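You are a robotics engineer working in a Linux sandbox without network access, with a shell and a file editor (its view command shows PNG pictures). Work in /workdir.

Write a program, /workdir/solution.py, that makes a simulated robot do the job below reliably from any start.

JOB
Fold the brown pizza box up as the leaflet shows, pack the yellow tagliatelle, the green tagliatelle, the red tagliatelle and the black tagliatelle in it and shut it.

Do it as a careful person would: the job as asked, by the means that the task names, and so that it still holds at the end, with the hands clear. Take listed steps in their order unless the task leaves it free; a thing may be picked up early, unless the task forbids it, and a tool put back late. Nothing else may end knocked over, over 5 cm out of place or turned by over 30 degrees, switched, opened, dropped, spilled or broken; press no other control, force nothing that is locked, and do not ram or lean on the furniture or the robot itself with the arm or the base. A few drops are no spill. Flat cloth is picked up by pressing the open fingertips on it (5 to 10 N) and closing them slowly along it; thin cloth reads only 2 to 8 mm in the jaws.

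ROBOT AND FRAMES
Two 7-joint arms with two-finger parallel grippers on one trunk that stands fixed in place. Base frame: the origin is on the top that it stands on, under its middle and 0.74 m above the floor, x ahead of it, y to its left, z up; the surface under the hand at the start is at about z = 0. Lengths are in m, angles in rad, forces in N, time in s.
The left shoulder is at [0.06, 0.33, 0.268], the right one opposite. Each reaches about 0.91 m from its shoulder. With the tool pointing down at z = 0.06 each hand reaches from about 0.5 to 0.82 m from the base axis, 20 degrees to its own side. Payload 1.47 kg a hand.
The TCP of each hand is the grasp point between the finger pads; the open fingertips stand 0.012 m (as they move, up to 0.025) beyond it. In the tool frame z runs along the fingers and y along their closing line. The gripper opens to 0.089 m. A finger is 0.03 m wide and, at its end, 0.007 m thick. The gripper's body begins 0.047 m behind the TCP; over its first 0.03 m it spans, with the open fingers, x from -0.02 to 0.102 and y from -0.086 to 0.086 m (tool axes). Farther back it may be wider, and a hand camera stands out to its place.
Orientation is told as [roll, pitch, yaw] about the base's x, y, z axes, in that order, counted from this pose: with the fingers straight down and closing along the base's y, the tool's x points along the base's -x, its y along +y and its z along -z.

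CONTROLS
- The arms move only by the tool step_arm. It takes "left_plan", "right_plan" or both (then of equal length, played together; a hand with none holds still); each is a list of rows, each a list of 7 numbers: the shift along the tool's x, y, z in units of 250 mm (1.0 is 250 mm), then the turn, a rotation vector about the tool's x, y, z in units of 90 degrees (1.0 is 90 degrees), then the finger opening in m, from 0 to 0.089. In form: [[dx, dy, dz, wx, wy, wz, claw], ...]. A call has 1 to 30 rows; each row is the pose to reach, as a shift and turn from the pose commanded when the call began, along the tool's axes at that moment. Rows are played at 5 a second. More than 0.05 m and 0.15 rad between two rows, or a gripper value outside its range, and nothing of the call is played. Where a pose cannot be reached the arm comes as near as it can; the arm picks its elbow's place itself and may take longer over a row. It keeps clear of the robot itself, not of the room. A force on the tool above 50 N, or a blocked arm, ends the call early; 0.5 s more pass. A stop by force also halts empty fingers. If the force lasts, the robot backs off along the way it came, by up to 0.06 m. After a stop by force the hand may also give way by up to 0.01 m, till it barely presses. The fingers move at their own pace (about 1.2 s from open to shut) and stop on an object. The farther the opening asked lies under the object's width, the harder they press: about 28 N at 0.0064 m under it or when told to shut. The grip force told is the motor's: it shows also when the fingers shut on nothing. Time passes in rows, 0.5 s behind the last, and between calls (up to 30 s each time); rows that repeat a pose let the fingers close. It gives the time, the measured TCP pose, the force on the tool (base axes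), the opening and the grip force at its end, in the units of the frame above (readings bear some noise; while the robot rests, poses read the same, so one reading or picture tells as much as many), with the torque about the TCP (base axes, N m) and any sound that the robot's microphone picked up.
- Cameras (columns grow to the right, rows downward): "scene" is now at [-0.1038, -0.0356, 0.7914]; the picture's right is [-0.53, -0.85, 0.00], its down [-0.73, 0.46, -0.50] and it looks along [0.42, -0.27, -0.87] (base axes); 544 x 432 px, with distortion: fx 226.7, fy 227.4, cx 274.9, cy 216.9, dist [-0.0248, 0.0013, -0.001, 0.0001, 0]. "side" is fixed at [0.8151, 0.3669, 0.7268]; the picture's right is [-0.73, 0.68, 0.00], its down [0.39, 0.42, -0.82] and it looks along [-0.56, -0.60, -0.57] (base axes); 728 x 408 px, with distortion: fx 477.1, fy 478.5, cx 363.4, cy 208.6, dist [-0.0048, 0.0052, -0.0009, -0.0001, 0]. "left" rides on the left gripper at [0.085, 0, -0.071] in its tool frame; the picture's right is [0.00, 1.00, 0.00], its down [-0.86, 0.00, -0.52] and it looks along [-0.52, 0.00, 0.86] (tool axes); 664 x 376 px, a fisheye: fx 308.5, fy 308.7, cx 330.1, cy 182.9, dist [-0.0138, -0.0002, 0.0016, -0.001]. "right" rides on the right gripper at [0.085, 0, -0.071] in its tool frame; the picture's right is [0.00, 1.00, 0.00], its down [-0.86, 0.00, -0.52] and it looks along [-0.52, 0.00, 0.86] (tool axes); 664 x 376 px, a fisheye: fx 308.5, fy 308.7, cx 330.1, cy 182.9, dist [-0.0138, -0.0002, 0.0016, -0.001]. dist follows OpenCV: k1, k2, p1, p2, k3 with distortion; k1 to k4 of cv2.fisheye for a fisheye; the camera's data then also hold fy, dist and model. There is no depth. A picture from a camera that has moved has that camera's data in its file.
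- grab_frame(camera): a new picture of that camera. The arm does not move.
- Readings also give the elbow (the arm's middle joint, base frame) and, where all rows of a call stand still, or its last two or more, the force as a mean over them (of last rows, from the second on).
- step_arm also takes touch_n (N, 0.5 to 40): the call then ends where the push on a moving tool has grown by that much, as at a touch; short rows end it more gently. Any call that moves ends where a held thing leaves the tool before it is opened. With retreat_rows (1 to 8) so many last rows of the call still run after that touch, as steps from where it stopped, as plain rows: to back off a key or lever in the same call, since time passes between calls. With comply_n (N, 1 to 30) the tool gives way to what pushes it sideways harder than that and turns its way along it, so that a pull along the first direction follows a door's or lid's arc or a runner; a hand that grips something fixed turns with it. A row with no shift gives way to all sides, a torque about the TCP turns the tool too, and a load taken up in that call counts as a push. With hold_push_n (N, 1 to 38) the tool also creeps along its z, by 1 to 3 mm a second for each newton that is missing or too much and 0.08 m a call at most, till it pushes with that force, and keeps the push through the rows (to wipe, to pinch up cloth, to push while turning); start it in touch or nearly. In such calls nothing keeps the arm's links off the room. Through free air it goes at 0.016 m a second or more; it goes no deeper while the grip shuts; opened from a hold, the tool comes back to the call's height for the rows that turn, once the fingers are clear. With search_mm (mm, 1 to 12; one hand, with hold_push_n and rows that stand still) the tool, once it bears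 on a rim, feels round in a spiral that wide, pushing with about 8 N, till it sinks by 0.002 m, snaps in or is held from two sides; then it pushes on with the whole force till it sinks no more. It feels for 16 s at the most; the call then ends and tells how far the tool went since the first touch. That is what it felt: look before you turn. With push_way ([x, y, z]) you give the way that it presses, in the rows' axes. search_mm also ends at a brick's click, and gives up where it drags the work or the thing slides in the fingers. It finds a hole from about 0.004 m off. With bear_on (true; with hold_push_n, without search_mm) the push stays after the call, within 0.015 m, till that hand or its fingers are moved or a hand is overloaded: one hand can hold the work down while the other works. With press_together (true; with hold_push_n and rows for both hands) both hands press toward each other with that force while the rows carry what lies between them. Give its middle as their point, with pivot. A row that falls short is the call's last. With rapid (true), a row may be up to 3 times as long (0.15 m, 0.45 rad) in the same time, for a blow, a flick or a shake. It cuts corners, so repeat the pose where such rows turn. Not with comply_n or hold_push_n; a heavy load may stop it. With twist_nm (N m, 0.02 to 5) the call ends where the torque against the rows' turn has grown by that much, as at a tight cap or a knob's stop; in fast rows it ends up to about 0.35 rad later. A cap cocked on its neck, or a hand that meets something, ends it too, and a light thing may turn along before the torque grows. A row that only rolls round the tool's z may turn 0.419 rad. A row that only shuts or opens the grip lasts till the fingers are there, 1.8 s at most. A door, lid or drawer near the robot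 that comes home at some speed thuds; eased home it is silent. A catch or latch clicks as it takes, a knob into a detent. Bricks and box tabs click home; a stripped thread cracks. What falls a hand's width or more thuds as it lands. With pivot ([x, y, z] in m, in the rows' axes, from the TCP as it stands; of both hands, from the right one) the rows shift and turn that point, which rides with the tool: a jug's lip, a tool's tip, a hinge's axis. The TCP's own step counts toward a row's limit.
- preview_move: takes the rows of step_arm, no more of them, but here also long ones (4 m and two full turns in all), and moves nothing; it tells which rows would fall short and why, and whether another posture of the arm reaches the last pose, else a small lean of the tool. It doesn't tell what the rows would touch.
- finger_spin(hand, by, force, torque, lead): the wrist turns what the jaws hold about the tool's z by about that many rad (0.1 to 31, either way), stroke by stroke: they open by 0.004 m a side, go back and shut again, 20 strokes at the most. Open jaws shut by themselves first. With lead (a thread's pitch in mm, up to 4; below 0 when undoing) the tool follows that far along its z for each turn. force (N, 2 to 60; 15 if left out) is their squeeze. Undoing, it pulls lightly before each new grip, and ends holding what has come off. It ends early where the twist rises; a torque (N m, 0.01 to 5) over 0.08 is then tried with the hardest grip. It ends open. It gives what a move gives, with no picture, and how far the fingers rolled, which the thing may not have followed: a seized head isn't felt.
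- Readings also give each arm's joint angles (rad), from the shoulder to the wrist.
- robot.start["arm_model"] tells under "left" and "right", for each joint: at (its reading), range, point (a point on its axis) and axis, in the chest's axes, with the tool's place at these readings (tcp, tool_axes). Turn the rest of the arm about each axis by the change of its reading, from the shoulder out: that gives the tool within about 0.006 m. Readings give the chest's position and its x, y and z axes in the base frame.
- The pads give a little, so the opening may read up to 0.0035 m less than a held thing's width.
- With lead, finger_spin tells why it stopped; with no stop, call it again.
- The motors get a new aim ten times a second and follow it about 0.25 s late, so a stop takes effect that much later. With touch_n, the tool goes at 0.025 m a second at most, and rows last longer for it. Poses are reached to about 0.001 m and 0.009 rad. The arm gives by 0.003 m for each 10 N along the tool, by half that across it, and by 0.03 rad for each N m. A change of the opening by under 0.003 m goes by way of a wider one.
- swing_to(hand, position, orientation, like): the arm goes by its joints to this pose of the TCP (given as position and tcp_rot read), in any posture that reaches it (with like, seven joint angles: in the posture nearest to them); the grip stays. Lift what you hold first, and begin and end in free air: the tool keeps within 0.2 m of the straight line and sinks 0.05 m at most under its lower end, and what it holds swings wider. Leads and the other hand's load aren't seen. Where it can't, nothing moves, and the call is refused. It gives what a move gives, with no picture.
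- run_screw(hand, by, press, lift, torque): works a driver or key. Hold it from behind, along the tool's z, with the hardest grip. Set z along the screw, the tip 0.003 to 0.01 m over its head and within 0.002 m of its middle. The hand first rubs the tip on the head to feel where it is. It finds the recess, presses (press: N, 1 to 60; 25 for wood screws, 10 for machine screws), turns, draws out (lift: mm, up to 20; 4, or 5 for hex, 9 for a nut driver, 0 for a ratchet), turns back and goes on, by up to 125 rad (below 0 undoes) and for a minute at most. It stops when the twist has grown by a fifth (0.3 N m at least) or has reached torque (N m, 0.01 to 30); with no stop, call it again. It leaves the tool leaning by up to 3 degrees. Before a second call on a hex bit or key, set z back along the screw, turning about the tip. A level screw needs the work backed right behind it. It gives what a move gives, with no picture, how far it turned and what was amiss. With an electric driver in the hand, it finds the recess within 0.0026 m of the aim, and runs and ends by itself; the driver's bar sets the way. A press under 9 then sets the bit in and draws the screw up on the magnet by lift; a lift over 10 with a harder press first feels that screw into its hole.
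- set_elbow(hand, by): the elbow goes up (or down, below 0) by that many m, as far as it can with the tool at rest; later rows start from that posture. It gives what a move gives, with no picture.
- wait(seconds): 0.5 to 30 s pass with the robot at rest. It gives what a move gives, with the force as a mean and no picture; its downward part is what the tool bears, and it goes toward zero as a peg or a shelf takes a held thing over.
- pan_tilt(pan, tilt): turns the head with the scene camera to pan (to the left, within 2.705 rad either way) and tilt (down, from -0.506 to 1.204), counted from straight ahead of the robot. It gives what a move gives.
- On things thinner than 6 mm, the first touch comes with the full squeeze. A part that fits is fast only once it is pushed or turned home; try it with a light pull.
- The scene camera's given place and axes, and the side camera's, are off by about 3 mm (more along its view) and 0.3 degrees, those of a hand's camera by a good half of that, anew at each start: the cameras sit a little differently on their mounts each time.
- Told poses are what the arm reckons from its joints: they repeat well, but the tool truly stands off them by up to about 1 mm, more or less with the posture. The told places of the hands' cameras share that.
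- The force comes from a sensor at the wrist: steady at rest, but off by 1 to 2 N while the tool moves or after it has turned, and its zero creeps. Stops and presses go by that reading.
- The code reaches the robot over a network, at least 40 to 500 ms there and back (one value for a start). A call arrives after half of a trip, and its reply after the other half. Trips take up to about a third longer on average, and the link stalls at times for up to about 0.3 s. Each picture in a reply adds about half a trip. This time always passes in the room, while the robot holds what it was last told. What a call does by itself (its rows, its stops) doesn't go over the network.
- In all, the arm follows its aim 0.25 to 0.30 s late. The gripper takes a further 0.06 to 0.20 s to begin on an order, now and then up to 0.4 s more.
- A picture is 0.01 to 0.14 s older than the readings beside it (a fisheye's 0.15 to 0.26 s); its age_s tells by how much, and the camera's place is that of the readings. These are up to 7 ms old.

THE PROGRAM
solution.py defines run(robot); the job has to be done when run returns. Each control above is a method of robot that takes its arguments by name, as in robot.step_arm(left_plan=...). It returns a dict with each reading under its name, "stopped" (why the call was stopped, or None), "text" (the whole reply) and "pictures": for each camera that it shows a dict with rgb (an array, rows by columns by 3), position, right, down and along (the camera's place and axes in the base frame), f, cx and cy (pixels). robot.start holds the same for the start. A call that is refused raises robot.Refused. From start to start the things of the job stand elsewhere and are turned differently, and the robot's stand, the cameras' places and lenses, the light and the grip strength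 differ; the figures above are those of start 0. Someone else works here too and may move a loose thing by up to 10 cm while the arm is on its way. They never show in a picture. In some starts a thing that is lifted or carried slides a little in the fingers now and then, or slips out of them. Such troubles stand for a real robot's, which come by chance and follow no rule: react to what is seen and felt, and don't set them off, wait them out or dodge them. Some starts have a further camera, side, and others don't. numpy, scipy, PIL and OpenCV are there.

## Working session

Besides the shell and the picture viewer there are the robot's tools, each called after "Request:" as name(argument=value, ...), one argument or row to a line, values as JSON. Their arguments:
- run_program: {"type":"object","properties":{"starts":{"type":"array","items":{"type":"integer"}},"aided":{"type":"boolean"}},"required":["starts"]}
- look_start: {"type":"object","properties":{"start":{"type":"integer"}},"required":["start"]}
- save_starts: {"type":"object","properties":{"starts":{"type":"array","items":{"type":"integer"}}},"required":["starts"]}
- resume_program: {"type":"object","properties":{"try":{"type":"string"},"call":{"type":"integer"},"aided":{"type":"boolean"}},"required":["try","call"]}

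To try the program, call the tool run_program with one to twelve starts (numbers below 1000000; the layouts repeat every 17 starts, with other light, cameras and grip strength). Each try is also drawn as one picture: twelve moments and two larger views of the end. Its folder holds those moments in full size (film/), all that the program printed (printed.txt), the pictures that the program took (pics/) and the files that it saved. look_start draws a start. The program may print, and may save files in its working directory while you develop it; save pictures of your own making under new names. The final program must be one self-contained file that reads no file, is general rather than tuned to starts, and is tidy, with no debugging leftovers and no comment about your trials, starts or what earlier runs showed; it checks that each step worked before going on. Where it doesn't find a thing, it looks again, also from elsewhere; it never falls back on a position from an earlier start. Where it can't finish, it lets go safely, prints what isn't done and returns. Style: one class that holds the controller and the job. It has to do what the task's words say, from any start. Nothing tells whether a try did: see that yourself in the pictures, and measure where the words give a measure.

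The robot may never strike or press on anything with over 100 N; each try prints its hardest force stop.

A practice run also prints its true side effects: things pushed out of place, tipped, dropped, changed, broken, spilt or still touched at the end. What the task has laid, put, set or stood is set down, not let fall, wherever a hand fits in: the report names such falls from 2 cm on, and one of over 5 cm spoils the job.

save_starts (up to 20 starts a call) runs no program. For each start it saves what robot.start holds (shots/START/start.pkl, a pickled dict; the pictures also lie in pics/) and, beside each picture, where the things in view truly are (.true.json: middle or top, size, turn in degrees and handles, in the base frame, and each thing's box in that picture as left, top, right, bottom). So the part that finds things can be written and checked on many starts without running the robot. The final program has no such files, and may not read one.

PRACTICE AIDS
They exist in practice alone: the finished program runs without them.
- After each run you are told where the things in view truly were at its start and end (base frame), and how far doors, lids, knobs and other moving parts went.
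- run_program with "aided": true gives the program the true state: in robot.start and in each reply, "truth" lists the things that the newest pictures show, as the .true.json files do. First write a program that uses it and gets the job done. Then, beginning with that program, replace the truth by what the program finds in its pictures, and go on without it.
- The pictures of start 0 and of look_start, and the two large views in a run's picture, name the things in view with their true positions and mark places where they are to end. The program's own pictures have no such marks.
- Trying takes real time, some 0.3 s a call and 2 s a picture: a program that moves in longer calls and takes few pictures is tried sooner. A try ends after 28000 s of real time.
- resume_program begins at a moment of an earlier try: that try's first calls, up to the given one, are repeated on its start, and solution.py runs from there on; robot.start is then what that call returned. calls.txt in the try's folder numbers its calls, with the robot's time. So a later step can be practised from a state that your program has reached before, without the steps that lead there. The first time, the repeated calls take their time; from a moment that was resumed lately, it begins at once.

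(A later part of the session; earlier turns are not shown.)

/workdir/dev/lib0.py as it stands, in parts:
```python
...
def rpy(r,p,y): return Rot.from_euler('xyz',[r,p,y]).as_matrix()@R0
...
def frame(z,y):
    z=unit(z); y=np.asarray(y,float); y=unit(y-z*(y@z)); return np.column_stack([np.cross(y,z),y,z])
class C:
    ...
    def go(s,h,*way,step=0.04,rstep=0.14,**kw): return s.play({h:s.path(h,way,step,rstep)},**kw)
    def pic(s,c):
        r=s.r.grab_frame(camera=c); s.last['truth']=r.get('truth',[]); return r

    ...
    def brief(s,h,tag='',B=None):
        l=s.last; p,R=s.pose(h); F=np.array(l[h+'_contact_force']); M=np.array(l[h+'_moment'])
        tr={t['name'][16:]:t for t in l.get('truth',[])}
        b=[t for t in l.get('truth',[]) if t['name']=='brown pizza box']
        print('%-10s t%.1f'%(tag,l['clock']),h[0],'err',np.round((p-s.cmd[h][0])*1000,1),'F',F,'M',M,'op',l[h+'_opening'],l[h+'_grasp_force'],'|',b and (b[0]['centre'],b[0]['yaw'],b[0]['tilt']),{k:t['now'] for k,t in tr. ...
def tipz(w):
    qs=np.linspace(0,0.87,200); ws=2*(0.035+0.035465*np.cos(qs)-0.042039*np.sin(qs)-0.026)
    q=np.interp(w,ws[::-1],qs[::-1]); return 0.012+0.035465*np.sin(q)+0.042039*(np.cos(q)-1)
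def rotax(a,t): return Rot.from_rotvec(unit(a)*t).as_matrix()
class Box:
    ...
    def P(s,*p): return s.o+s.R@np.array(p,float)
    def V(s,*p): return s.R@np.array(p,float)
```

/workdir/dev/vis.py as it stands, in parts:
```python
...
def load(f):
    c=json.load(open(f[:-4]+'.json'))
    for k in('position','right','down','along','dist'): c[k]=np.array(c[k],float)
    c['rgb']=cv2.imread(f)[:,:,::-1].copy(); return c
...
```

View /workdir/pics/m.png

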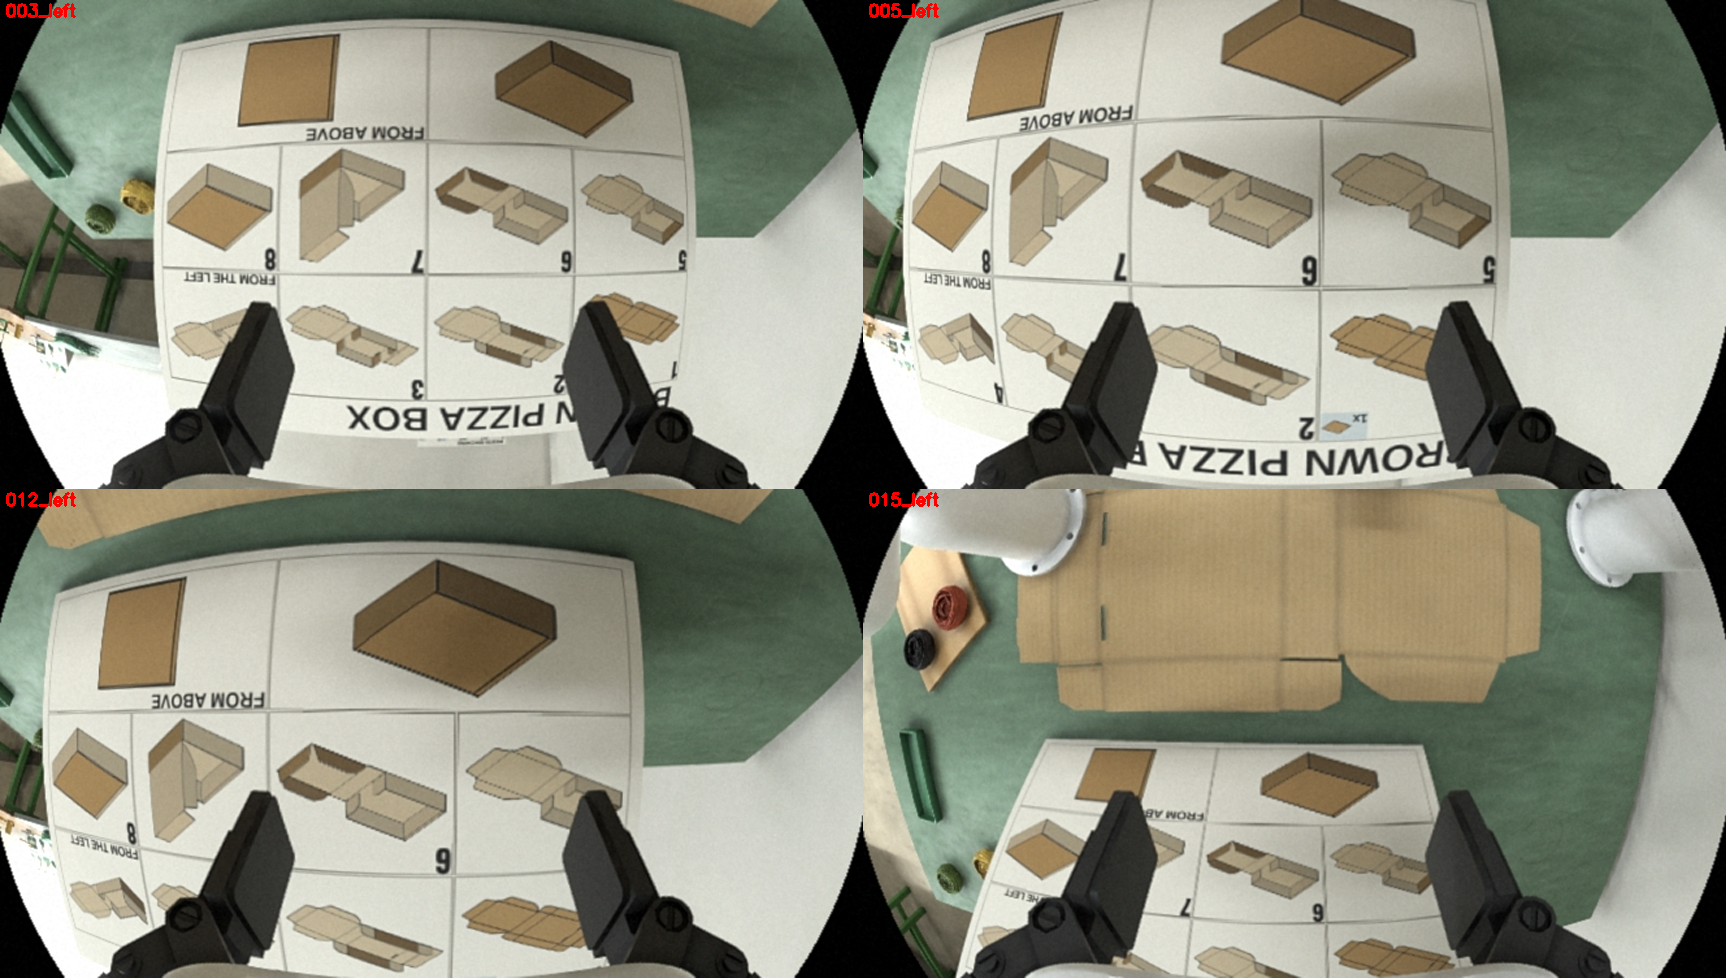

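```bash
cd /workdir; cat > dev/e5.py <<'E'
def run(robot):
    c=C(robot); B=Box(robot.start['truth']); h='right'
    out=B.V(1,0,0); ax=np.cross(out,[0,0,1.]); L=0.053
    R=rotax(ax,-0.04)@frame([0,0,-1],-out)
    def pose(x,z,w=0.0888,R=R): return (B.P(0.0916+x,-0.01,z)-R@np.array([0,-w/2,tipz(w)]),R,w)
    def obs(tag):
        c.pic('right'); c.brief(h,tag)
    c.go(h,pose(0.055,0.02),pose(0.055,0.08),step=0.02); obs('clear')
    c.go(h,pose(0.055,0.08,0.0),pose(0.055,0.08,0.0),pose(0.055,0.08,0.0),pose(0.055,0.03,0.0))
    c.go(h,pose(-0.02,0.03,0.0),pose(-0.035,0.03,0.0),step=0.01); obs('130')
    c.go(h,pose(0.055,0.03,0.0),step=0.02); obs('clear')
    c.go(h,pose(-0.02,0.03,0.0),pose(-0.035,0.03,0.0),pose(-0.035,0.02,0.0),step=0.01); obs('150')
    c.go(h,pose(-0.035,0.03,0.0),pose(0.055,0.03,0.0),step=0.02); obs('clear')
    c.go(h,pose(-0.02,0.03,0.0),pose(-0.035,0.03,0.0),pose(-0.035,0.008,0.0),step=0.01); obs('175')
    c.go(h,pose(-0.035,0.03,0.0),pose(0.055,0.03,0.0),step=0.02); obs('clear')
    c.last=robot.wait(seconds=20); obs('wait')
    c.go(h,pose(-0.02,0.03,0.0),pose(-0.035,0.03,0.0),pose(-0.035,0.004,0.0),step=0.01); obs('175')
    c.last=robot.wait(seconds=10); obs('dwell')
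    c.go(h,pose(-0.035,0.03,0.0),pose(0.055,0.03,0.0),step=0.02); obs('clear')
E
cat dev/lib0.py dev/e5.py > solution.py
```

```text
(no output)
```

Request:
resume_program(
  try="009_start11",
  call=25,
  aided=true,
)

```text
start 11: the program ran to its end; ended at 99 s after 23 calls; force stops 0; side effects: tasting box is still touched; picture: runs/010_start11/film.png
truly, at the start (base frame, m): brown pizza box middle [0.186, -0.144, 0.002], turned -5.0 degrees; yellow tagliatelle middle [0.438, -0.37, 0.014], turned 73.0 degrees; brown pizza box inside top [0.187, -0.142, 0.003], turned -5.0 degrees; green tagliatelle middle [0.507, -0.524, 0.014], turned 41.0 degrees; red tagliatelle middle [0.183, -0.459, 0.026], turned -167.0 degrees; black tagliatelle middle [0.217, -0.54, 0.026], turned -127.0 degrees; leaflet middle [0.467, -0.085, 0.133], turned -88.0 degrees; brown pizza box right back ear middle [0.315, -0.032, 0.002], turned to 0.0 degrees (shut 90.0, open 0.0); brown pizza box right lid wing middle [0.316, 0.09, 0.002], turned to 0.0 degrees (shut 90.0, open 0.0); brown pizza box right side middle [0.304, -0.154, 0.002], turned to 0.0 degrees (shut 90.0, open 0.0); brown pizza box back wall middle [0.198, -0.021, 0.002], turned to -0.0 degrees (shut 90.0, open 0.0); brown pizza box lid middle [0.209, 0.097, 0.002], turned to 0.0 degrees (shut 90.0, open 0.0); pasta board middle [0.154, -0.519, 0.006], turned -67.0 degrees; brown pizza box right front ear middle [0.293, -0.276, 0.002], turned to -0.0 degrees (shut 90.0, open 0.0); brown pizza box lid flap middle [0.219, 0.21, 0.002], turned to 0.0 degrees (shut 90.0, open 0.0)
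truly, at the end (base frame, m): brown pizza box middle [0.185, -0.149, 0.001], turned -6.0 degrees; yellow tagliatelle middle [0.438, -0.37, 0.014], turned 73.0 degrees; brown pizza box inside top [0.185, -0.148, 0.003], turned -6.0 degrees; green tagliatelle middle [0.507, -0.524, 0.014], turned 41.0 degrees; red tagliatelle middle [0.183, -0.459, 0.026], turned -167.0 degrees; black tagliatelle middle [0.217, -0.54, 0.026], turned -127.0 degrees; brown pizza box back wall middle [0.198, -0.027, 0.002], turned to 0.4 degrees (shut 90.0, open 0.0); brown pizza box right side middle [0.273, -0.159, 0.028], turned to 96.4 degrees (shut 90.0, open 0.0); brown pizza box left back ear middle [0.081, -0.015, 0.002], turned to 0.6 degrees (shut 90.0, open 0.0); brown pizza box left side middle [0.067, -0.136, 0.002], turned to 0.2 degrees (shut 90.0, open 0.0); brown pizza box right front ear middle [0.281, -0.275, 0.03], turned to -44.9 degrees (shut 90.0, open 0.0); brown pizza box right back ear middle [0.305, -0.048, 0.03], turned to -44.9 degrees (shut 90.0, open 0.0); leaflet middle [0.467, -0.085, 0.133], turned -88.0 degrees; brown pizza box lid middle [0.211, 0.09, 0.002], turned to -0.4 degrees (shut 90.0, open 0.0); brown pizza box left lid wing middle [0.104, 0.106, 0.002], turned to 0.0 degrees (shut 90.0, open 0.0); brown pizza box front wall middle [0.171, -0.272, 0.002], turned to 0.0 degrees (shut 90.0, open 0.0)
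truly, parts that move: brown pizza box right back ear turns from 90 (shut) to 0 (open) degrees: 0 at the start, -78.9 to 0.1 on the way, -44.9 at the end; brown pizza box right lid wing turns from 90 (shut) to 0 (open) degrees: 0 at the start, 0 to 0 on the way, -0 at the end; brown pizza box right side turns from 90 (shut) to 0 (open) degrees: 0 at the start, 0 to 161.4 on the way, 96.4 at the end; brown pizza box back wall turns from 90 (shut) to 0 (open) degrees: -0 at the start, -0 to 0.4 on the way, 0.4 at the end; brown pizza box lid turns from 90 (shut) to 0 (open) degrees: 0 at the start, -0.4 to 0 on the way, -0.4 at the end; brown pizza box right front ear turns from 90 (shut) to 0 (open) degrees: -0 at the start, -78.9 to -0 on the way, -44.9 at the end; brown pizza box lid flap turns from 90 (shut) to 0 (open) degrees: 0 at the start, 0 to 0 on the way, 0 at the end; brown pizza box left back ear turns from 90 (shut) to 0 (open) degrees: 0 at the start, 0 to 0.6 on the way, 0.6 at the end
clear      t44.4 r err [0.  0.1 0.2] F [ 1.5 -0.8  1.2] M [ 0.09  0.2  -0.01] op 0.0889 0.1 | ([0.185, -0.148, 0.001], -6.0, 0) {'right side': 59.2}
130        t49.1 r err [3.7 1.1 2.6] F [10.9 -2.3  4.1] M [0.11 0.01 0.01] op 0.0 22.7 | ([0.184, -0.149, 0.001], -6.0, 0) {'right side': 139.8, 'right back ear': -9.8, 'right front ear': -9.9}
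clear      t51.0 r err [ 0.7 -0.3 -0.1] F [ 1.5 -0.9  1.5] M [ 0.11  0.19 -0.01] op 0.0 22.7 | ([0.184, -0.149, 0.001], -6.0, 0) {'right side': 71.5}
150        t54.0 r err [3.1 1.6 7.8] F [ 6.  -3.9 17.7] M [ 0.04  0.24 -0.01] op 0.0 22.3 | ([0.184, -0.149, 0.001], -6.0, 0) {'right side': 143.9, 'right front ear': -18.0, 'right back ear': -18.0}
clear      t56.0 r err [ 0.4 -0.5 -0. ] F [ 1.8 -0.7  1.2] M [ 0.09  0.25 -0.01] op 0.0 22.7 | ([0.184, -0.149, 0.001], -6.0, 0) {'right side': 77.0, 'right front ear': -6.8, 'right back ear': -6.8}
175        t59.3 r err [ 5.1  3.2 12.1] F [ 2.2 -5.4 33.5] M [-0.07  0.35  0.01] op 0.0 22.7 | ([0.184, -0.149, 0.001], -6.0, 0) {'right side': 151.3, 'right front ear': -40.7, 'right back ear': -40.6}
clear      t61.5 r err [ 0.6 -0.6  0.2] F [ 1.6 -0.7  1.3] M [0.08 0.22 0.  ] op 0.0 22.7 | ([0.184, -0.149, 0.001], -6.0, 0) {'right side': 83.0, 'right front ear': -29.1, 'right back ear': -29.1}
wait       t82.2 r err [ 0.1 -0.5  0.1] F [ 1.4 -0.9  1.2] M [ 0.12  0.2  -0.01] op 0.0 22.4 | ([0.184, -0.149, 0.001], -6.0, 0) {'right side': 82.9, 'right front ear': -29.1, 'right back ear': -29.1}
175        t85.6 r err [ 1.5  2.4 10.2] F [-3.1 -4.3 31.4] M [0.   0.4  0.02] op 0.0 23.2 | ([0.184, -0.149, 0.001], -6.0, 0) {'right side': 161.3, 'right front ear': -78.2, 'right back ear': -78.1}
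dwell      t96.3 r err [ 2.   2.5 10. ] F [-1.4 -4.3 29.7] M [-0.01  0.36  0.03] op 0.0 22.3 | ([0.184, -0.149, 0.001], -6.0, 0) {'right side': 161.4, 'right front ear': -78.9, 'left back ear': 0.6, 'right back ear': -78.9}
clear      t98.5 r err [ 0.4 -0.1 -0. ] F [ 1.3 -0.6  1.4] M [0.07 0.17 0.  ] op 0.0 22.5 | ([0.185, -0.149, 0.001], -6.0, 0) {'right side': 96.4, 'left back ear': 0.6, 'right front ear': -44.9, 'right back ear': -44.9}
```

```bash
cd /workdir; python - <<'E'
import pickle,numpy as np
s=pickle.load(open('shots/0/start.pkl','rb'))
for h in('left','right'):
    m=s['arm_model'][h]; print(h, m.keys() if isinstance(m,dict) else type(m))
    for k,v in m.items():
        if isinstance(v,list) and isinstance(v[0],dict):
            for j in v: print('  ',j)
        else: print(k,v)
print(s.keys())
for i in range(17):
    s=pickle.load(open('shots/%d/start.pkl'%i,'rb'))
    print(i,s['left_position'],s['left_joint angles'],s['right_position'],s['right_joint angles'],s['chest position'],s['chest axes'][0],list(s['pictures']))
E
```

```text
left dict_keys(['at', 'range', 'point', 'axis', 'slides', 'tcp', 'tool_axes'])
at [0.81507, 0.13788, 0.08796, 1.60186, -0.01204, 1.4022, -2.23769]
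range [[-3.05433, 3.05433], [-2.02458, 2.05949], [-3.05433, 3.05433], [-0.05236, 3.15905], [-3.05433, 3.05433], [-1.65806, 3.10669], [-3.05433, 3.05433]]
point [[0.06, 0.33, 0.0], [0.06, 0.33, 0.0], [0.0876, 0.3007, 0.2903], [0.1198, 0.2598, 0.2831], [0.3373, -0.0152, 0.302], [0.3373, -0.0152, 0.302], [0.3843, -0.075, 0.205]]
axis [[0.0, 0.0, -1.0], [0.7278, 0.6858, 0.0], [-0.0943, 0.1001, -0.9905], [0.7847, 0.6198, -0.0121], [-0.6095, 0.7749, 0.1677], [0.786, 0.6182, -0.0001], [0.0001, 0.0001, 1.0]]
slides [False, False, False, False, False, False, False]
tcp [0.3843, -0.075, 0.0552]
tool_axes [[-1.0, 0.0005, 0.0001], [0.0005, 1.0, -0.0001], [-0.0001, -0.0001, -1.0]]
right dict_keys(['at', 'range', 'point', 'axis', 'slides', 'tcp', 'tool_axes'])
at [-1.38719, -0.26651, -0.14085, 1.99055, -0.03648, 1.41546, 1.62595]
range [[-3.05433, 3.05433], [-2.02458, 2.05949], [-3.05433, 3.05433], [-0.05236, 3.15905], [-3.05433, 3.05433], [-1.65806, 3.10669], [-3.05433, 3.05433]]
point [[0.06, -0.33, 0.0], [0.06, -0.33, 0.0], [0.0459, -0.2542, 0.2827], [0.0478, -0.3048, 0.2964], [0.0637, -0.6548, 0.3198], [0.0637, -0.6548, 0.3198], [0.0678, -0.7307, 0.2227]]
axis [[0.0, 0.0, 1.0], [0.9832, 0.1827, 0.0], [-0.0481, 0.2589, 0.9647], [0.9982, 0.0476, 0.037], [0.0528, -0.9865, -0.1551], [0.9986, 0.0533, 0.0009], [0.0009, 0.0004, -1.0]]
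slides [False, False, False, False, False, False, False]
tcp [0.0679, -0.7306, 0.0729]
tool_axes [[-1.0, 0.0019, -0.0009], [0.0019, 1.0, 0.0004], [0.0009, 0.0004, -1.0]]
dict_keys(['stopped', 'text', 'clock', 'left_position', 'left_tcp_rot', 'left_contact_force', 'left_moment', 'left_opening', 'left_grasp_force', 'left_joint angles', 'left_elbow', 'right_position', 'right_tcp_rot', 'right_contact_force', 'right_moment', 'right_opening', 'right_grasp_force', 'right_joint angles', 'right_elbow', 'chest position', 'chest axes', 'head pan, tilt', 'pictures', 'arm_model'])
0 [0.3844, -0.0749, 0.3232] [0.815, 0.138, 0.087, 1.602, -0.012, 1.401, -2.238] [0.0681, -0.7306, 0.341] [-1.388, -0.267, -0.141, 1.991, -0.037, 1.415, 1.627] [0.0002, 0.0001, 0.2681] [1.0, 0.0004, 0.0] ['scene', 'right', 'left', 'side']
1 [0.4618, -0.0261, 0.3388] [0.461, 0.218, 0.309, 1.464, -0.066, 1.47, -2.372] [0.0683, -0.7305, 0.2954] [-1.527, -0.264, -0.019, 2.121, -0.005, 1.285, 1.597] [-0.0001, 0.0, 0.268] [1.0, 0.0, 0.0] ['scene', 'right', 'left', 'side']
2 [0.4576, -0.071, 0.2339] [0.614, 0.323, 0.208, 1.618, -0.072, 1.208, -2.306] [0.0686, -0.7302, 0.307] [-1.531, -0.267, -0.016, 2.091, -0.003, 1.318, 1.595] [-0.0001, -0.0001, 0.2681] [1.0, 0.0, 0.0] ['scene', 'right', 'left', 'side']
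3 [0.3863, -0.066, 0.3414] [0.567, 0.127, 0.344, 1.571, -0.044, 1.45, -2.229] [0.3727, -0.5362, 0.3412] [-0.972, -0.372, 0.316, 2.066, 0.115, 1.433, 2.449] [-0.0, 0.0001, 0.2679] [1.0, 0.0, 0.0] ['scene', 'right', 'left', 'side']
4 [0.3906, -0.0269, 0.2615] [0.75, 0.037, 0.075, 1.902, -0.003, 1.204, -2.316] [0.3836, -0.5134, 0.3412] [-1.087, -0.408, 0.456, 2.07, 0.178, 1.447, 2.454] [-0.0, 0.0001, 0.268] [1.0, 0.0, 0.0] ['scene', 'right', 'left', 'side']
5 [0.3887, -0.0411, 0.3265] [0.757, 0.058, 0.093, 1.693, -0.005, 1.393, -2.293] [0.0686, -0.7308, 0.2627] [-1.515, -0.251, -0.031, 2.203, -0.007, 1.19, 1.6] [0.0001, 0.0, 0.268] [1.0, 0.0, 0.0] ['scene', 'right', 'left', 'side']
6 [0.3882, 0.0516, 0.2944] [0.702, -0.164, 0.002, 2.026, 0.0, 1.279, -2.438] [0.4225, -0.3419, 0.3098] [1.068, -0.66, -0.819, 2.168, -0.468, 1.473, -2.726] [0.0001, -0.0002, 0.268] [1.0, 0.0004, 0.0] ['scene', 'right', 'left', 'side']
7 [0.3859, -0.065, 0.3368] [0.785, 0.119, 0.103, 1.588, -0.012, 1.436, -2.251] [0.0684, -0.7305, 0.3402] [-1.531, -0.265, -0.016, 1.993, -0.003, 1.412, 1.595] [-0.0002, -0.0001, 0.2682] [1.0, 0.0, 0.0] ['scene', 'right', 'left', 'side']
8 [0.3902, -0.0314, 0.3274] [0.654, 0.035, 0.18, 1.716, -0.005, 1.391, -2.306] [0.0686, -0.7304, 0.2585] [-1.56, -0.25, 0.01, 2.213, 0.002, 1.178, 1.59] [-0.0, 0.0001, 0.268] [1.0, 0.0004, 0.0] ['scene', 'right', 'left', 'side']
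9 [0.3854, -0.0706, 0.3329] [0.817, 0.131, 0.077, 1.583, -0.01, 1.428, -2.246] [0.0684, -0.7303, 0.3301] [-1.388, -0.269, -0.14, 2.025, -0.038, 1.384, 1.627] [0.0, -0.0002, 0.2681] [1.0, 0.0, 0.0] ['scene', 'right', 'left', 'side']
10 [0.463, -0.0064, 0.3024] [0.529, 0.159, 0.183, 1.637, -0.03, 1.347, -2.426] [0.0682, -0.7306, 0.2931] [-1.539, -0.265, -0.01, 2.129, -0.003, 1.276, 1.593] [0.0001, -0.0001, 0.268] [1.0, 0.0, 0.0] ['scene', 'right', 'left', 'side']
11 [0.4631, -0.012, 0.2561] [0.522, 0.182, 0.199, 1.74, -0.038, 1.22, -2.41] [0.0684, -0.7304, 0.3392] [-1.491, -0.265, -0.052, 1.997, -0.014, 1.408, 1.604] [0.0, -0.0001, 0.2679] [1.0, 0.0004, 0.0] ['scene', 'right', 'left', 'side']
12 [0.3894, -0.042, 0.3348] [0.77, 0.063, 0.08, 1.662, -0.005, 1.417, -2.29] [0.0684, -0.7303, 0.2329] [-1.471, -0.232, -0.073, 2.271, -0.019, 1.103, 1.607] [0.0, -0.0, 0.2678] [1.0, 0.0004, 0.0] ['scene', 'right', 'left', 'side']
13 [0.4913, -0.0137, 0.3028] [0.454, 0.264, 0.262, 1.504, -0.068, 1.384, -2.423] [0.0691, -0.7306, 0.3419] [-1.515, -0.265, -0.03, 1.99, -0.007, 1.415, 1.599] [-0.0, 0.0002, 0.268] [1.0, 0.0004, 0.0] ['scene', 'right', 'left', 'side']
14 [0.3866, 0.0604, 0.3231] [0.628, -0.192, 0.056, 1.972, 0.012, 1.358, -2.463] [0.3895, -0.25, 0.3209] [1.293, -0.73, -0.74, 2.199, -0.466, 1.531, -2.426] [0.0002, -0.0001, 0.2679] [1.0, 0.0004, 0.0] ['scene', 'right', 'left', 'side']
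15 [0.4623, -0.013, 0.2597] [0.524, 0.185, 0.199, 1.728, -0.038, 1.236, -2.409] [0.069, -0.7303, 0.2383] [-1.442, -0.237, -0.099, 2.26, -0.026, 1.119, 1.614] [-0.0001, -0.0001, 0.2681] [1.0, 0.0004, 0.0] ['scene', 'right', 'left', 'side']
16 [0.3891, -0.0417, 0.2398] [0.639, 0.084, 0.215, 1.911, -0.019, 1.15, -2.281] [0.0689, -0.7302, 0.3334] [-1.525, -0.267, -0.021, 2.014, -0.005, 1.395, 1.597] [-0.0001, -0.0, 0.268] [1.0, 0.0, 0.0] ['scene', 'right', 'left', 'side']
```

View /workdir/runs/010_start11/film.png

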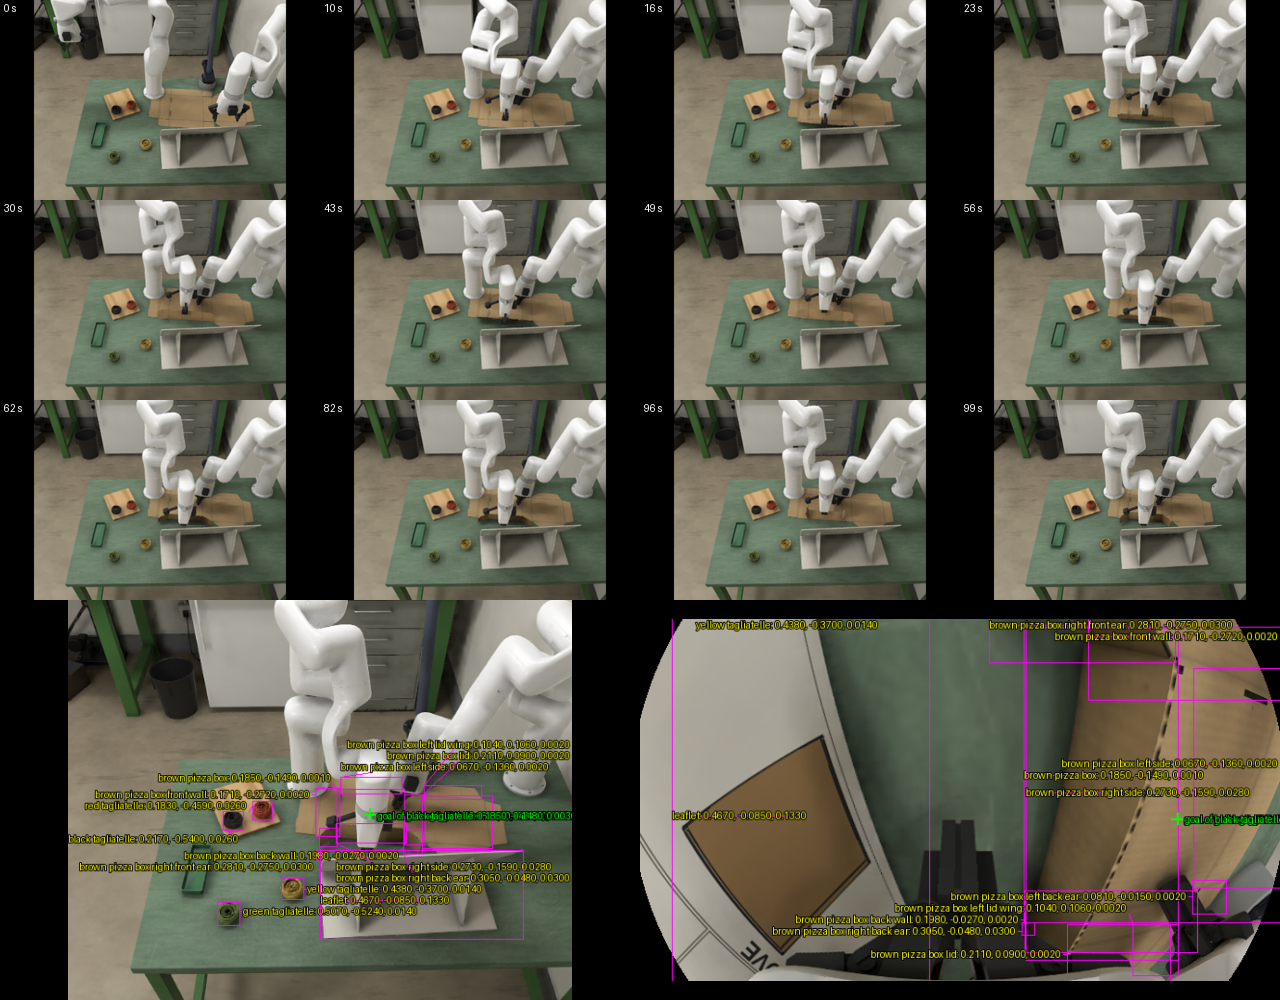

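```bash
cd /workdir; cat > dev/kin.py <<'E'
def turn(axis, angle):
    """Rotation matrices about unit axes; both arguments broadcast."""
    axis, angle = np.asarray(axis, float), np.asarray(angle, float)[..., None, None]
    cross = np.cross(axis[..., None, :], -np.eye(3))
    return np.eye(3) + np.sin(angle) * cross + (1 - np.cos(angle)) * cross @ cross
def nrm(v):
    v = np.asarray(v, float)
    return v / np.linalg.norm(v, axis=-1, keepdims=True)
def dot(a, b): return np.sum(a * b, -1)
def mv(R, v): return (R @ np.asarray(v, float)[..., None])[..., 0]
def wrap(a): return (a + np.pi) % (2 * np.pi) - np.pi
def angle_about(axis, a, b):
    return np.arctan2(dot(axis, np.cross(a, b)), dot(a, b) - dot(a, axis) * dot(b, axis))
def solve_turn(axis, v, w, c):
    """Both angles t with (turn(axis, t) @ v) . w == c, stacked on a new first axis."""
    k = dot(axis, v) * dot(axis, w)
    A, B = dot(v, w) - k, dot(np.cross(axis, v), w)
    with np.errstate(invalid='ignore'):
        d = np.arccos((c - k) / np.hypot(A, B))
    return np.arctan2(B, A) + np.stack([d, -d])
class Arm:
    def __init__(s, start, h):
        m = start['arm_model'][h]; o = np.array(start['chest position'])
        s.at = np.array(m['at']); s.lim = np.array(m['range'])
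        s.pt = np.array(m['point']) + o; s.ax = nrm(m['axis']); s.tcp = np.array(m['tcp']) + o
        U, _, V = np.linalg.svd(np.array(m['tool_axes']).T); s.R = U @ V
        S, E, W = s.pt[0], s.pt[3], s.pt[4]
        U3 = s.pt[2]; F = W + s.ax[4] * dot(E - W, s.ax[4]); K = s.pt[6] + s.ax[6] * dot(W - s.pt[6], s.ax[6])
        sp = []
        def cap(link, a, b, r, n):
            for t in np.linspace(0, 1, n): sp.append((link, a + (b - a) * t, r))
        cap(2, S + (U3 - S) * 0.3, U3 + (S - U3) * 0.1, 0.058, 4)
        cap(3, E - s.ax[3] * 0.04, E + s.ax[3] * 0.04, 0.058, 2)
        cap(3, F + (W - F) * 0.1, F + (W - F) * 0.85, 0.052, 6)
        cap(4, W - s.ax[5] * 0.025, W + s.ax[5] * 0.025, 0.045, 2)
        cap(5, K, K, 0.048, 1)
        s.link = np.array([a for a, _, _ in sp]); s.sp = np.array([b for _, b, _ in sp]); s.rad = np.array([c for _, _, c in sp])
    def fk(s, q):
        q = np.asarray(q, float); R = np.eye(3); t = np.zeros(3); out = []
        for j in range(7):
            T = turn(s.ax[j], q[..., j] - s.at[j])
            t = t + mv(R, s.pt[j] - mv(T, s.pt[j])); R = R @ T
            k = s.link == j
            if k.any(): out.append(s.sp[k] @ np.swapaxes(R, -1, -2) + t[..., None, :])
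        return mv(R, s.tcp) + t, R @ s.R, np.concatenate(out, -2)
    def ik(s, p, R, q7):
        """All postures for pose(s) p, R at last-joint angle(s) q7: array (4, ..., 7), nan where none."""
        a, S, E, W0 = s.ax, s.pt[0], s.pt[3], s.pt[4]
        R7 = R @ s.R.T; R6 = R7 @ turn(a[6], s.at[6] - q7)
        W = p + mv(R7, s.pt[6] - s.tcp) + mv(R6, W0 - s.pt[6])
        d4 = solve_turn(a[3], W0 - E, E - S, (dot(W - S, W - S) - dot(W0 - E, W0 - E) - dot(E - S, E - S)) / 2)
        d4 = wrap(d4); d4 = np.where(d4[0] > d4[1], d4[0], d4[1])
        R4 = turn(a[3], d4); v = nrm(E - S + mv(R4, W0 - E)); u = nrm(W - S)
        half = nrm(u + v); A = turn(half, np.pi + 0 * d4); a6 = mv(R6, a[5])
        phi = solve_turn(u, mv(A @ R4, a[4]), a6, 0.0)
        R3 = turn(u, phi) @ A; a3 = mv(R3, a[2])
        d2 = solve_turn(a[1], a[2], a[0], dot(a3, a[0]))
        R2 = turn(a[1], d2); d1 = angle_about(a[0], mv(R2, a[2]), a3)
        d3 = angle_about(a[2], a[1], mv(np.swapaxes(turn(a[0], d1) @ R2, -1, -2) @ R3, a[1]))
        rest = np.swapaxes(R3 @ R4, -1, -2) @ R6
        d5 = angle_about(a[4], a[5], mv(rest, a[5])); d6 = -angle_about(a[5], a[4], mv(np.swapaxes(rest, -1, -2), a[4]))
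        q = np.stack(np.broadcast_arrays(d1, d2, d3, d4, d5, d6, q7 - s.at[6]), -1) + s.at
        mid = s.lim.mean(1); q = wrap(q - mid) + mid
        return q.reshape(4, *q.shape[2:])
E
python - <<'E'
import numpy as np,pickle,time
exec(open('/workdir/dev/lib0.py').read()); exec(open('/workdir/dev/kin.py').read())
st=pickle.load(open('/workdir/shots/11/start.pkl','rb'))
print(turn([0,0,1.],0.3)-rotax([0,0,1],0.3))
for h,q,p,r in(('left',[0.759, 0.185, 0.473, 2.602, -0.852, 0.19, -1.124],[0.1592, -0.0685, 0.0284],[-0.209, -0.145, -0.007]),('right',[-0.656, -0.412, 1.445, 2.819, 0.867, 0.592, 1.653],[0.2911, -0.1643, 0.0234],[0.044, 0.002, 1.476])):
    A=Arm(st,h); P,R,sp=A.fk(q); print(P-p,np.round(R-rpy(*r),3))
    print(np.round(A.ik(P,R,np.array(q[6])),3))
    t=time.time(); Q=A.ik(P,R,np.linspace(-3,3,61)); print(time.time()-t,Q.shape)
    ok=np.all((Q>A.lim[:,0])&(Q<A.lim[:,1]),-1); PP,RR,_=A.fk(Q[ok]); print(ok.sum(),abs(PP-P).max(),abs(RR-R).max())
    print(np.round(sp,3))
E
```

```text
[[1.11022302e-16 0.00000000e+00 0.00000000e+00]
 [0.00000000e+00 1.11022302e-16 0.00000000e+00]
 [0.00000000e+00 0.00000000e+00 1.11022302e-16]]
[ 2.77516341e-04  6.02133862e-05 -4.25364575e-05] [[ 0.  0.  0.]
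 [ 0. -0. -0.]
 [-0.  0.  0.]]
[[   nan    nan    nan  4.48     nan    nan -1.124]
 [   nan    nan    nan  4.48     nan    nan -1.124]
 [   nan    nan    nan  4.48     nan    nan -1.124]
 [   nan    nan    nan  4.48     nan    nan -1.124]]
0.0015001296997070312 (4, 61, 7)
28 0.00010279274488622647 0.00010185171731322273
[[ 0.072  0.319  0.354]
 [ 0.08   0.311  0.412]
 [ 0.087  0.304  0.47 ]
 [ 0.095  0.297  0.527]
 [ 0.078  0.23   0.551]
 [ 0.153  0.257  0.544]
 [ 0.144  0.164  0.544]
 [ 0.147  0.145  0.496]
 [ 0.15   0.126  0.449]
 [ 0.152  0.107  0.401]
 [ 0.155  0.088  0.353]
 [ 0.157  0.069  0.306]
 [ 0.138  0.061  0.252]
 [ 0.182  0.039  0.263]
 [ 0.125 -0.017  0.267]]
[-0.00014702 -0.00010455 -0.00012658] [[ 0.003 -0.     0.001]
 [-0.    -0.003 -0.001]
 [ 0.001 -0.001 -0.   ]]
[[  nan   nan   nan 4.264   nan   nan 1.653]
 [  nan   nan   nan 4.264   nan   nan 1.653]
 [  nan   nan   nan 4.264   nan   nan 1.653]
 [  nan   nan   nan 4.264   nan   nan 1.653]]
0.001255035400390625 (4, 61, 7)Traceback (most recent call last):
  File "<stdin>", line 9, in <module>
    return umr_maximum(a, axis, None, out, keepdims, initial, where)
ValueError: zero-size array to reduction operation maximum which has no identity
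```

```bash
cd /workdir; python - <<'E'
s=open('dev/kin.py').read()
s=s.replace("        d4 = wrap(d4); d4 = np.where(d4[0] > d4[1], d4[0], d4[1])\n","        d4 = d4[0]\n")
open('dev/kin.py','w').write(s)
E
python - <<'E'
import numpy as np,pickle,time
np.set_printoptions(linewidth=160,suppress=True)
exec(open('/workdir/dev/lib0.py').read()); exec(open('/workdir/dev/kin.py').read())
st=pickle.load(open('/workdir/shots/11/start.pkl','rb'))
for h,q,p,r in(('left',[0.759, 0.185, 0.473, 2.602, -0.852, 0.19, -1.124],[0.1592, -0.0685, 0.0284],[-0.209, -0.145, -0.007]),('right',[-0.656, -0.412, 1.445, 2.819, 0.867, 0.592, 1.653],[0.2911, -0.1643, 0.0234],[0.044, 0.002, 1.476])):
    A=Arm(st,h); P,R,sp=A.fk(q)
    print(np.round(A.ik(P,R,np.array(q[6])),3))
    t=time.time(); Q=A.ik(P,R,np.linspace(-3,3,41)); print(time.time()-t,Q.shape)
    ok=np.all((Q>A.lim[:,0])&(Q<A.lim[:,1]),-1); PP,RR,sp=A.fk(Q[ok]); print(ok.sum(),abs(PP-P).max(),abs(RR-R).max())
    print(np.round(np.c_[Q[ok],sp[:,4:6].mean(1)],2))
E
```

```text
[[ 0.76   0.185  0.472  2.602 -0.852  0.19  -1.124]
 [-0.188  2.371  1.659  2.602 -2.29   2.17  -1.124]
 [-2.382 -0.185 -2.669  2.602 -0.852  0.19  -1.124]
 [ 2.953 -2.371 -1.483  2.602 -2.29   2.17  -1.124]]
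0.0011243820190429688 (4, 41, 7)
62 0.0001459535401676093 0.00011075684049531576
[[ 2.78  0.65 -1.24  2.54  1.3   0.47 -2.7  -0.1   0.22  0.49]
 [ 2.62  0.44 -1.08  2.57  1.05  0.27 -2.55 -0.04  0.22  0.52]
 [ 2.5   0.34 -0.97  2.6   0.84  0.19 -2.4  -0.01  0.22  0.53]
 [ 2.38  0.28 -0.88  2.63  0.64  0.14 -2.25  0.01  0.22  0.54]
 [ 2.27  0.24 -0.8   2.65  0.44  0.11 -2.1   0.02  0.22  0.54]
 [ 2.15  0.21 -0.72  2.66  0.24  0.1  -1.95  0.03  0.23  0.55]
 [ 2.01  0.19 -0.62  2.66  0.05  0.09 -1.8   0.05  0.23  0.55]
 [ 1.84  0.17 -0.49  2.66 -0.15  0.09 -1.65  0.06  0.23  0.55]
 [ 1.62  0.16 -0.31  2.65 -0.35  0.1  -1.5   0.07  0.23  0.55]
 [ 1.32  0.15 -0.05  2.64 -0.55  0.13 -1.35  0.09  0.24  0.55]
 [ 0.96  0.17  0.29  2.62 -0.75  0.16 -1.2   0.1   0.24  0.55]
 [ 0.57  0.21  0.65  2.59 -0.95  0.23 -1.05  0.13  0.25  0.55]
 [ 0.21  0.33  1.    2.56 -1.18  0.35 -0.9   0.17  0.26  0.54]
 [ 2.42  1.75 -1.67  2.28 -1.31 -1.58  0.15 -0.12  0.1   0.22]
 [ 2.98  1.81 -1.56  2.54  1.85  1.54 -2.7  -0.21  0.23  0.2 ]
 [-0.21  1.87  1.6   2.56 -1.97  1.77 -0.9   0.35  0.34  0.18]
 [ 2.34  0.84 -1.3   2.28 -1.83 -0.75  0.15 -0.06  0.13  0.45]
 [ 2.23  0.66 -1.13  2.25 -2.04 -0.58  0.3  -0.02  0.15  0.49]
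 [ 2.13  0.57 -1.    2.21 -2.22 -0.51  0.45  0.    0.15  0.5 ]
 [ 2.04  0.52 -0.87  2.18 -2.38 -0.46  0.6   0.02  0.16  0.51]
 [ 1.96  0.49 -0.75  2.16 -2.53 -0.43  0.75  0.03  0.16  0.51]
 [ 1.88  0.46 -0.63  2.14 -2.68 -0.42  0.9   0.04  0.16  0.51]
 [ 1.8   0.44 -0.52  2.12 -2.83 -0.4   1.05  0.05  0.16  0.51]
 [ 1.72  0.43 -0.4   2.12 -2.97 -0.4   1.2   0.06  0.16  0.51]
 [ 1.55  0.41 -0.15  2.11  3.02 -0.4   1.5   0.07  0.17  0.52]
 [ 1.46  0.4  -0.02  2.12  2.88 -0.4   1.65  0.08  0.17  0.52]
 [ 1.36  0.4   0.11  2.13  2.73 -0.41  1.8   0.09  0.17  0.52]
 [ 1.25  0.41  0.26  2.15  2.58 -0.43  1.95  0.1   0.17  0.52]
 [ 1.13  0.42  0.41  2.18  2.43 -0.45  2.1   0.11  0.17  0.52]
 [ 0.99  0.44  0.59  2.2   2.27 -0.49  2.25  0.13  0.18  0.51]
 [ 0.83  0.49  0.78  2.23  2.1  -0.55  2.4   0.15  0.18  0.51]
 [ 0.65  0.61  1.01  2.27  1.91 -0.68  2.55  0.18  0.18  0.49]
 [-0.36 -0.65  1.9   2.54  1.3   0.47 -2.7  -0.1   0.22  0.49]
 [-0.52 -0.44  2.06  2.57  1.05  0.27 -2.55 -0.04  0.22  0.52]
 [-0.64 -0.34  2.17  2.6   0.84  0.19 -2.4  -0.01  0.22  0.53]
 [-0.76 -0.28  2.26  2.63  0.64  0.14 -2.25  0.01  0.22  0.54]
 [-0.87 -0.24  2.34  2.65  0.44  0.11 -2.1   0.02  0.22  0.54]
 [-0.99 -0.21  2.42  2.66  0.24  0.1  -1.95  0.03  0.23  0.55]
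 [-1.13 -0.19  2.52  2.66  0.05  0.09 -1.8   0.05  0.23  0.55]
 [-1.3  -0.17  2.65  2.66 -0.15  0.09 -1.65  0.06  0.23  0.55]
 [-1.53 -0.16  2.83  2.65 -0.35  0.1  -1.5   0.07  0.23  0.55]
 [-2.18 -0.17 -2.86  2.62 -0.75  0.16 -1.2   0.1   0.24  0.55]
 [-2.57 -0.21 -2.49  2.59 -0.95  0.23 -1.05  0.13  0.25  0.55]
 [-2.93 -0.33 -2.14  2.56 -1.18  0.35 -0.9   0.17  0.26  0.54]
 [-0.72 -1.75  1.47  2.28 -1.31 -1.58  0.15 -0.12  0.1   0.22]
 [-0.16 -1.81  1.59  2.54  1.85  1.54 -2.7  -0.21  0.23  0.2 ]
 [ 2.93 -1.87 -1.54  2.56 -1.97  1.77 -0.9   0.35  0.34  0.18]
 [-0.8  -0.84  1.85  2.28 -1.83 -0.75  0.15 -0.06  0.13  0.45]
 [-0.91 -0.66  2.01  2.25 -2.04 -0.58  0.3  -0.02  0.14  0.49]
 [-1.01 -0.57  2.14  2.21 -2.22 -0.51  0.45  0.    0.15  0.5 ]
 [-1.1  -0.52  2.27  2.18 -2.38 -0.46  0.6   0.02  0.16  0.51]
 [-1.18 -0.49  2.39  2.16 -2.53 -0.43  0.75  0.03  0.16  0.51]
 [-1.26 -0.46  2.51  2.14 -2.68 -0.42  0.9   0.04  0.16  0.51]
 [-1.34 -0.44  2.63  2.12 -2.83 -0.4   1.05  0.05  0.16  0.51]
 [-1.42 -0.43  2.74  2.12 -2.97 -0.4   1.2   0.06  0.16  0.51]
 [-1.59 -0.41  2.99  2.11  3.02 -0.4   1.5   0.07  0.17  0.52]
 [-1.78 -0.4  -3.03  2.13  2.73 -0.41  1.8   0.09  0.17  0.52]
 [-1.89 -0.41 -2.88  2.15  2.58 -0.43  1.95  0.1   0.17  0.52]
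 [-2.01 -0.42 -2.73  2.18  2.43 -0.45  2.1   0.11  0.17  0.52]
 [-2.15 -0.44 -2.55  2.2   2.27 -0.49  2.25  0.13  0.18  0.51]
 [-2.31 -0.49 -2.36  2.23  2.1  -0.55  2.4   0.15  0.18  0.51]
 [-2.5  -0.61 -2.13  2.27  1.91 -0.68  2.55  0.18  0.18  0.49]]
[[ 2.387  2.776 -1.551  2.819  2.275  2.698  1.653]
 [ 2.486  0.412 -1.697  2.819  0.867  0.592  1.653]
 [-0.754 -2.776  1.59   2.819  2.275  2.698  1.653]
 [-0.656 -0.412  1.445  2.819  0.867  0.592  1.653]]
0.0010190010070800781 (4, 41, 7)
58 4.0396028581080046e-05 5.548972237165439e-05
[[ 1.75  1.43 -1.54  2.53 -1.66 -1.47 -2.25  0.06 -0.03  0.31]
 [ 1.69  0.89 -1.4   2.5  -1.94 -0.98 -2.1   0.08 -0.09  0.45]
 [ 1.6   0.68 -1.28  2.46 -2.12 -0.8  -1.95  0.1  -0.13  0.49]
 [ 1.51  0.55 -1.14  2.43 -2.28 -0.7  -1.8   0.12 -0.16  0.51]
 [ 1.39  0.46 -0.99  2.41 -2.43 -0.64 -1.65  0.13 -0.18  0.52]
 [ 1.25  0.4  -0.82  2.39 -2.57 -0.59 -1.5   0.14 -0.2   0.52]
 [ 1.1   0.35 -0.62  2.37 -2.71 -0.56 -1.35  0.15 -0.22  0.53]
 [ 0.93  0.32 -0.41  2.35 -2.85 -0.54 -1.2   0.16 -0.23  0.53]
 [ 0.74  0.31 -0.18  2.35 -2.99 -0.53 -1.05  0.17 -0.24  0.53]
 [ 0.36  0.31  0.28  2.34  3.03 -0.53 -0.75  0.18 -0.27  0.53]
 [ 0.19  0.33  0.49  2.35  2.89 -0.54 -0.6   0.19 -0.28  0.53]
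 [ 0.03  0.37  0.69  2.36  2.75 -0.56 -0.45  0.2  -0.29  0.53]
 [-0.1   0.41  0.86  2.38  2.62 -0.58 -0.3   0.21 -0.31  0.52]
 [-0.22  0.47  1.02  2.4   2.47 -0.62 -0.15  0.22 -0.32  0.52]
 [-0.32  0.56  1.16  2.43  2.33 -0.68  0.    0.24 -0.34  0.51]
 [-0.41  0.67  1.28  2.46  2.17 -0.77  0.15  0.26 -0.36  0.49]
 [-0.48  0.85  1.4   2.49  2.   -0.92  0.3   0.28 -0.39  0.45]
 [-0.54  1.21  1.51  2.52  1.78 -1.23  0.45  0.32 -0.43  0.37]
 [ 2.4   1.11 -1.58  2.75  1.36  1.2   1.35 -0.1  -0.11  0.4 ]
 [ 2.43  0.64 -1.61  2.79  1.09  0.77  1.5  -0.04 -0.18  0.5 ]
 [ 2.48  0.42 -1.69  2.82  0.87  0.59  1.65  0.   -0.22  0.54]
 [ 2.59  0.28 -1.84  2.84  0.66  0.5   1.8   0.03 -0.25  0.55]
 [ 2.8   0.18 -2.09  2.86  0.45  0.44  1.95  0.05 -0.28  0.56]
 [-2.37  0.1   2.97  2.88  0.02  0.4   2.25  0.08 -0.32  0.56]
 [-1.8   0.14  2.35  2.88 -0.19  0.41  2.4   0.1  -0.34  0.56]
 [-1.5   0.21  2.    2.87 -0.41  0.43  2.55  0.11 -0.37  0.56]
 [-1.35  0.3   1.8   2.85 -0.62  0.48  2.7   0.13 -0.39  0.55]
 [-1.26  0.43  1.68  2.82 -0.83  0.57  2.85  0.15 -0.43  0.54]
 [-1.22  0.63  1.6   2.79 -1.05  0.73  3.    0.17 -0.47  0.5 ]
 [-1.39 -1.43  1.6   2.53 -1.66 -1.47 -2.25  0.06 -0.03  0.31]
 [-1.45 -0.89  1.74  2.5  -1.94 -0.98 -2.1   0.08 -0.09  0.45]
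 [-1.54 -0.68  1.86  2.46 -2.12 -0.8  -1.95  0.1  -0.13  0.49]
 [-1.64 -0.55  2.    2.43 -2.28 -0.7  -1.8   0.12 -0.16  0.51]
 [-1.75 -0.46  2.15  2.41 -2.43 -0.64 -1.65  0.13 -0.18  0.52]
 [-1.89 -0.4   2.32  2.39 -2.57 -0.59 -1.5   0.14 -0.2   0.52]
 [-2.04 -0.35  2.52  2.37 -2.71 -0.56 -1.35  0.15 -0.22  0.53]
 [-2.22 -0.32  2.73  2.35 -2.85 -0.54 -1.2   0.16 -0.23  0.53]
 [-2.4  -0.31  2.96  2.35 -2.99 -0.53 -1.05  0.17 -0.24  0.53]
 [-2.78 -0.31 -2.87  2.34  3.03 -0.53 -0.75  0.18 -0.27  0.53]
 [-2.95 -0.33 -2.65  2.35  2.89 -0.54 -0.6   0.19 -0.28  0.53]
 [ 3.04 -0.41 -2.28  2.38  2.62 -0.58 -0.3   0.21 -0.31  0.52]
 [ 2.92 -0.47 -2.12  2.4   2.47 -0.62 -0.15  0.22 -0.32  0.52]
 [ 2.82 -0.56 -1.98  2.43  2.33 -0.68  0.    0.24 -0.34  0.51]
 [ 2.73 -0.67 -1.86  2.46  2.17 -0.77  0.15  0.26 -0.36  0.49]
 [ 2.66 -0.85 -1.75  2.49  2.   -0.92  0.3   0.28 -0.39  0.45]
 [ 2.6  -1.21 -1.63  2.52  1.78 -1.23  0.45  0.32 -0.43  0.37]
 [-0.74 -1.11  1.56  2.75  1.36  1.2   1.35 -0.1  -0.11  0.4 ]
 [-0.71 -0.64  1.53  2.79  1.09  0.77  1.5  -0.04 -0.18  0.5 ]
 [-0.66 -0.42  1.45  2.82  0.87  0.59  1.65  0.   -0.22  0.54]
 [-0.55 -0.28  1.3   2.84  0.66  0.5   1.8   0.03 -0.25  0.55]
 [-0.34 -0.18  1.05  2.86  0.45  0.44  1.95  0.05 -0.28  0.56]
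 [ 0.07 -0.12  0.59  2.87  0.23  0.41  2.1   0.07 -0.3   0.56]
 [ 0.77 -0.1  -0.17  2.88  0.02  0.4   2.25  0.08 -0.32  0.56]
 [ 1.35 -0.14 -0.8   2.88 -0.19  0.41  2.4   0.1  -0.34  0.56]
 [ 1.64 -0.21 -1.14  2.87 -0.41  0.43  2.55  0.11 -0.37  0.56]
 [ 1.79 -0.3  -1.34  2.85 -0.62  0.48  2.7   0.13 -0.39  0.55]
 [ 1.88 -0.43 -1.46  2.82 -0.83  0.57  2.85  0.15 -0.43  0.54]
 [ 1.93 -0.63 -1.54  2.79 -1.05  0.73  3.    0.17 -0.47  0.5 ]]
```

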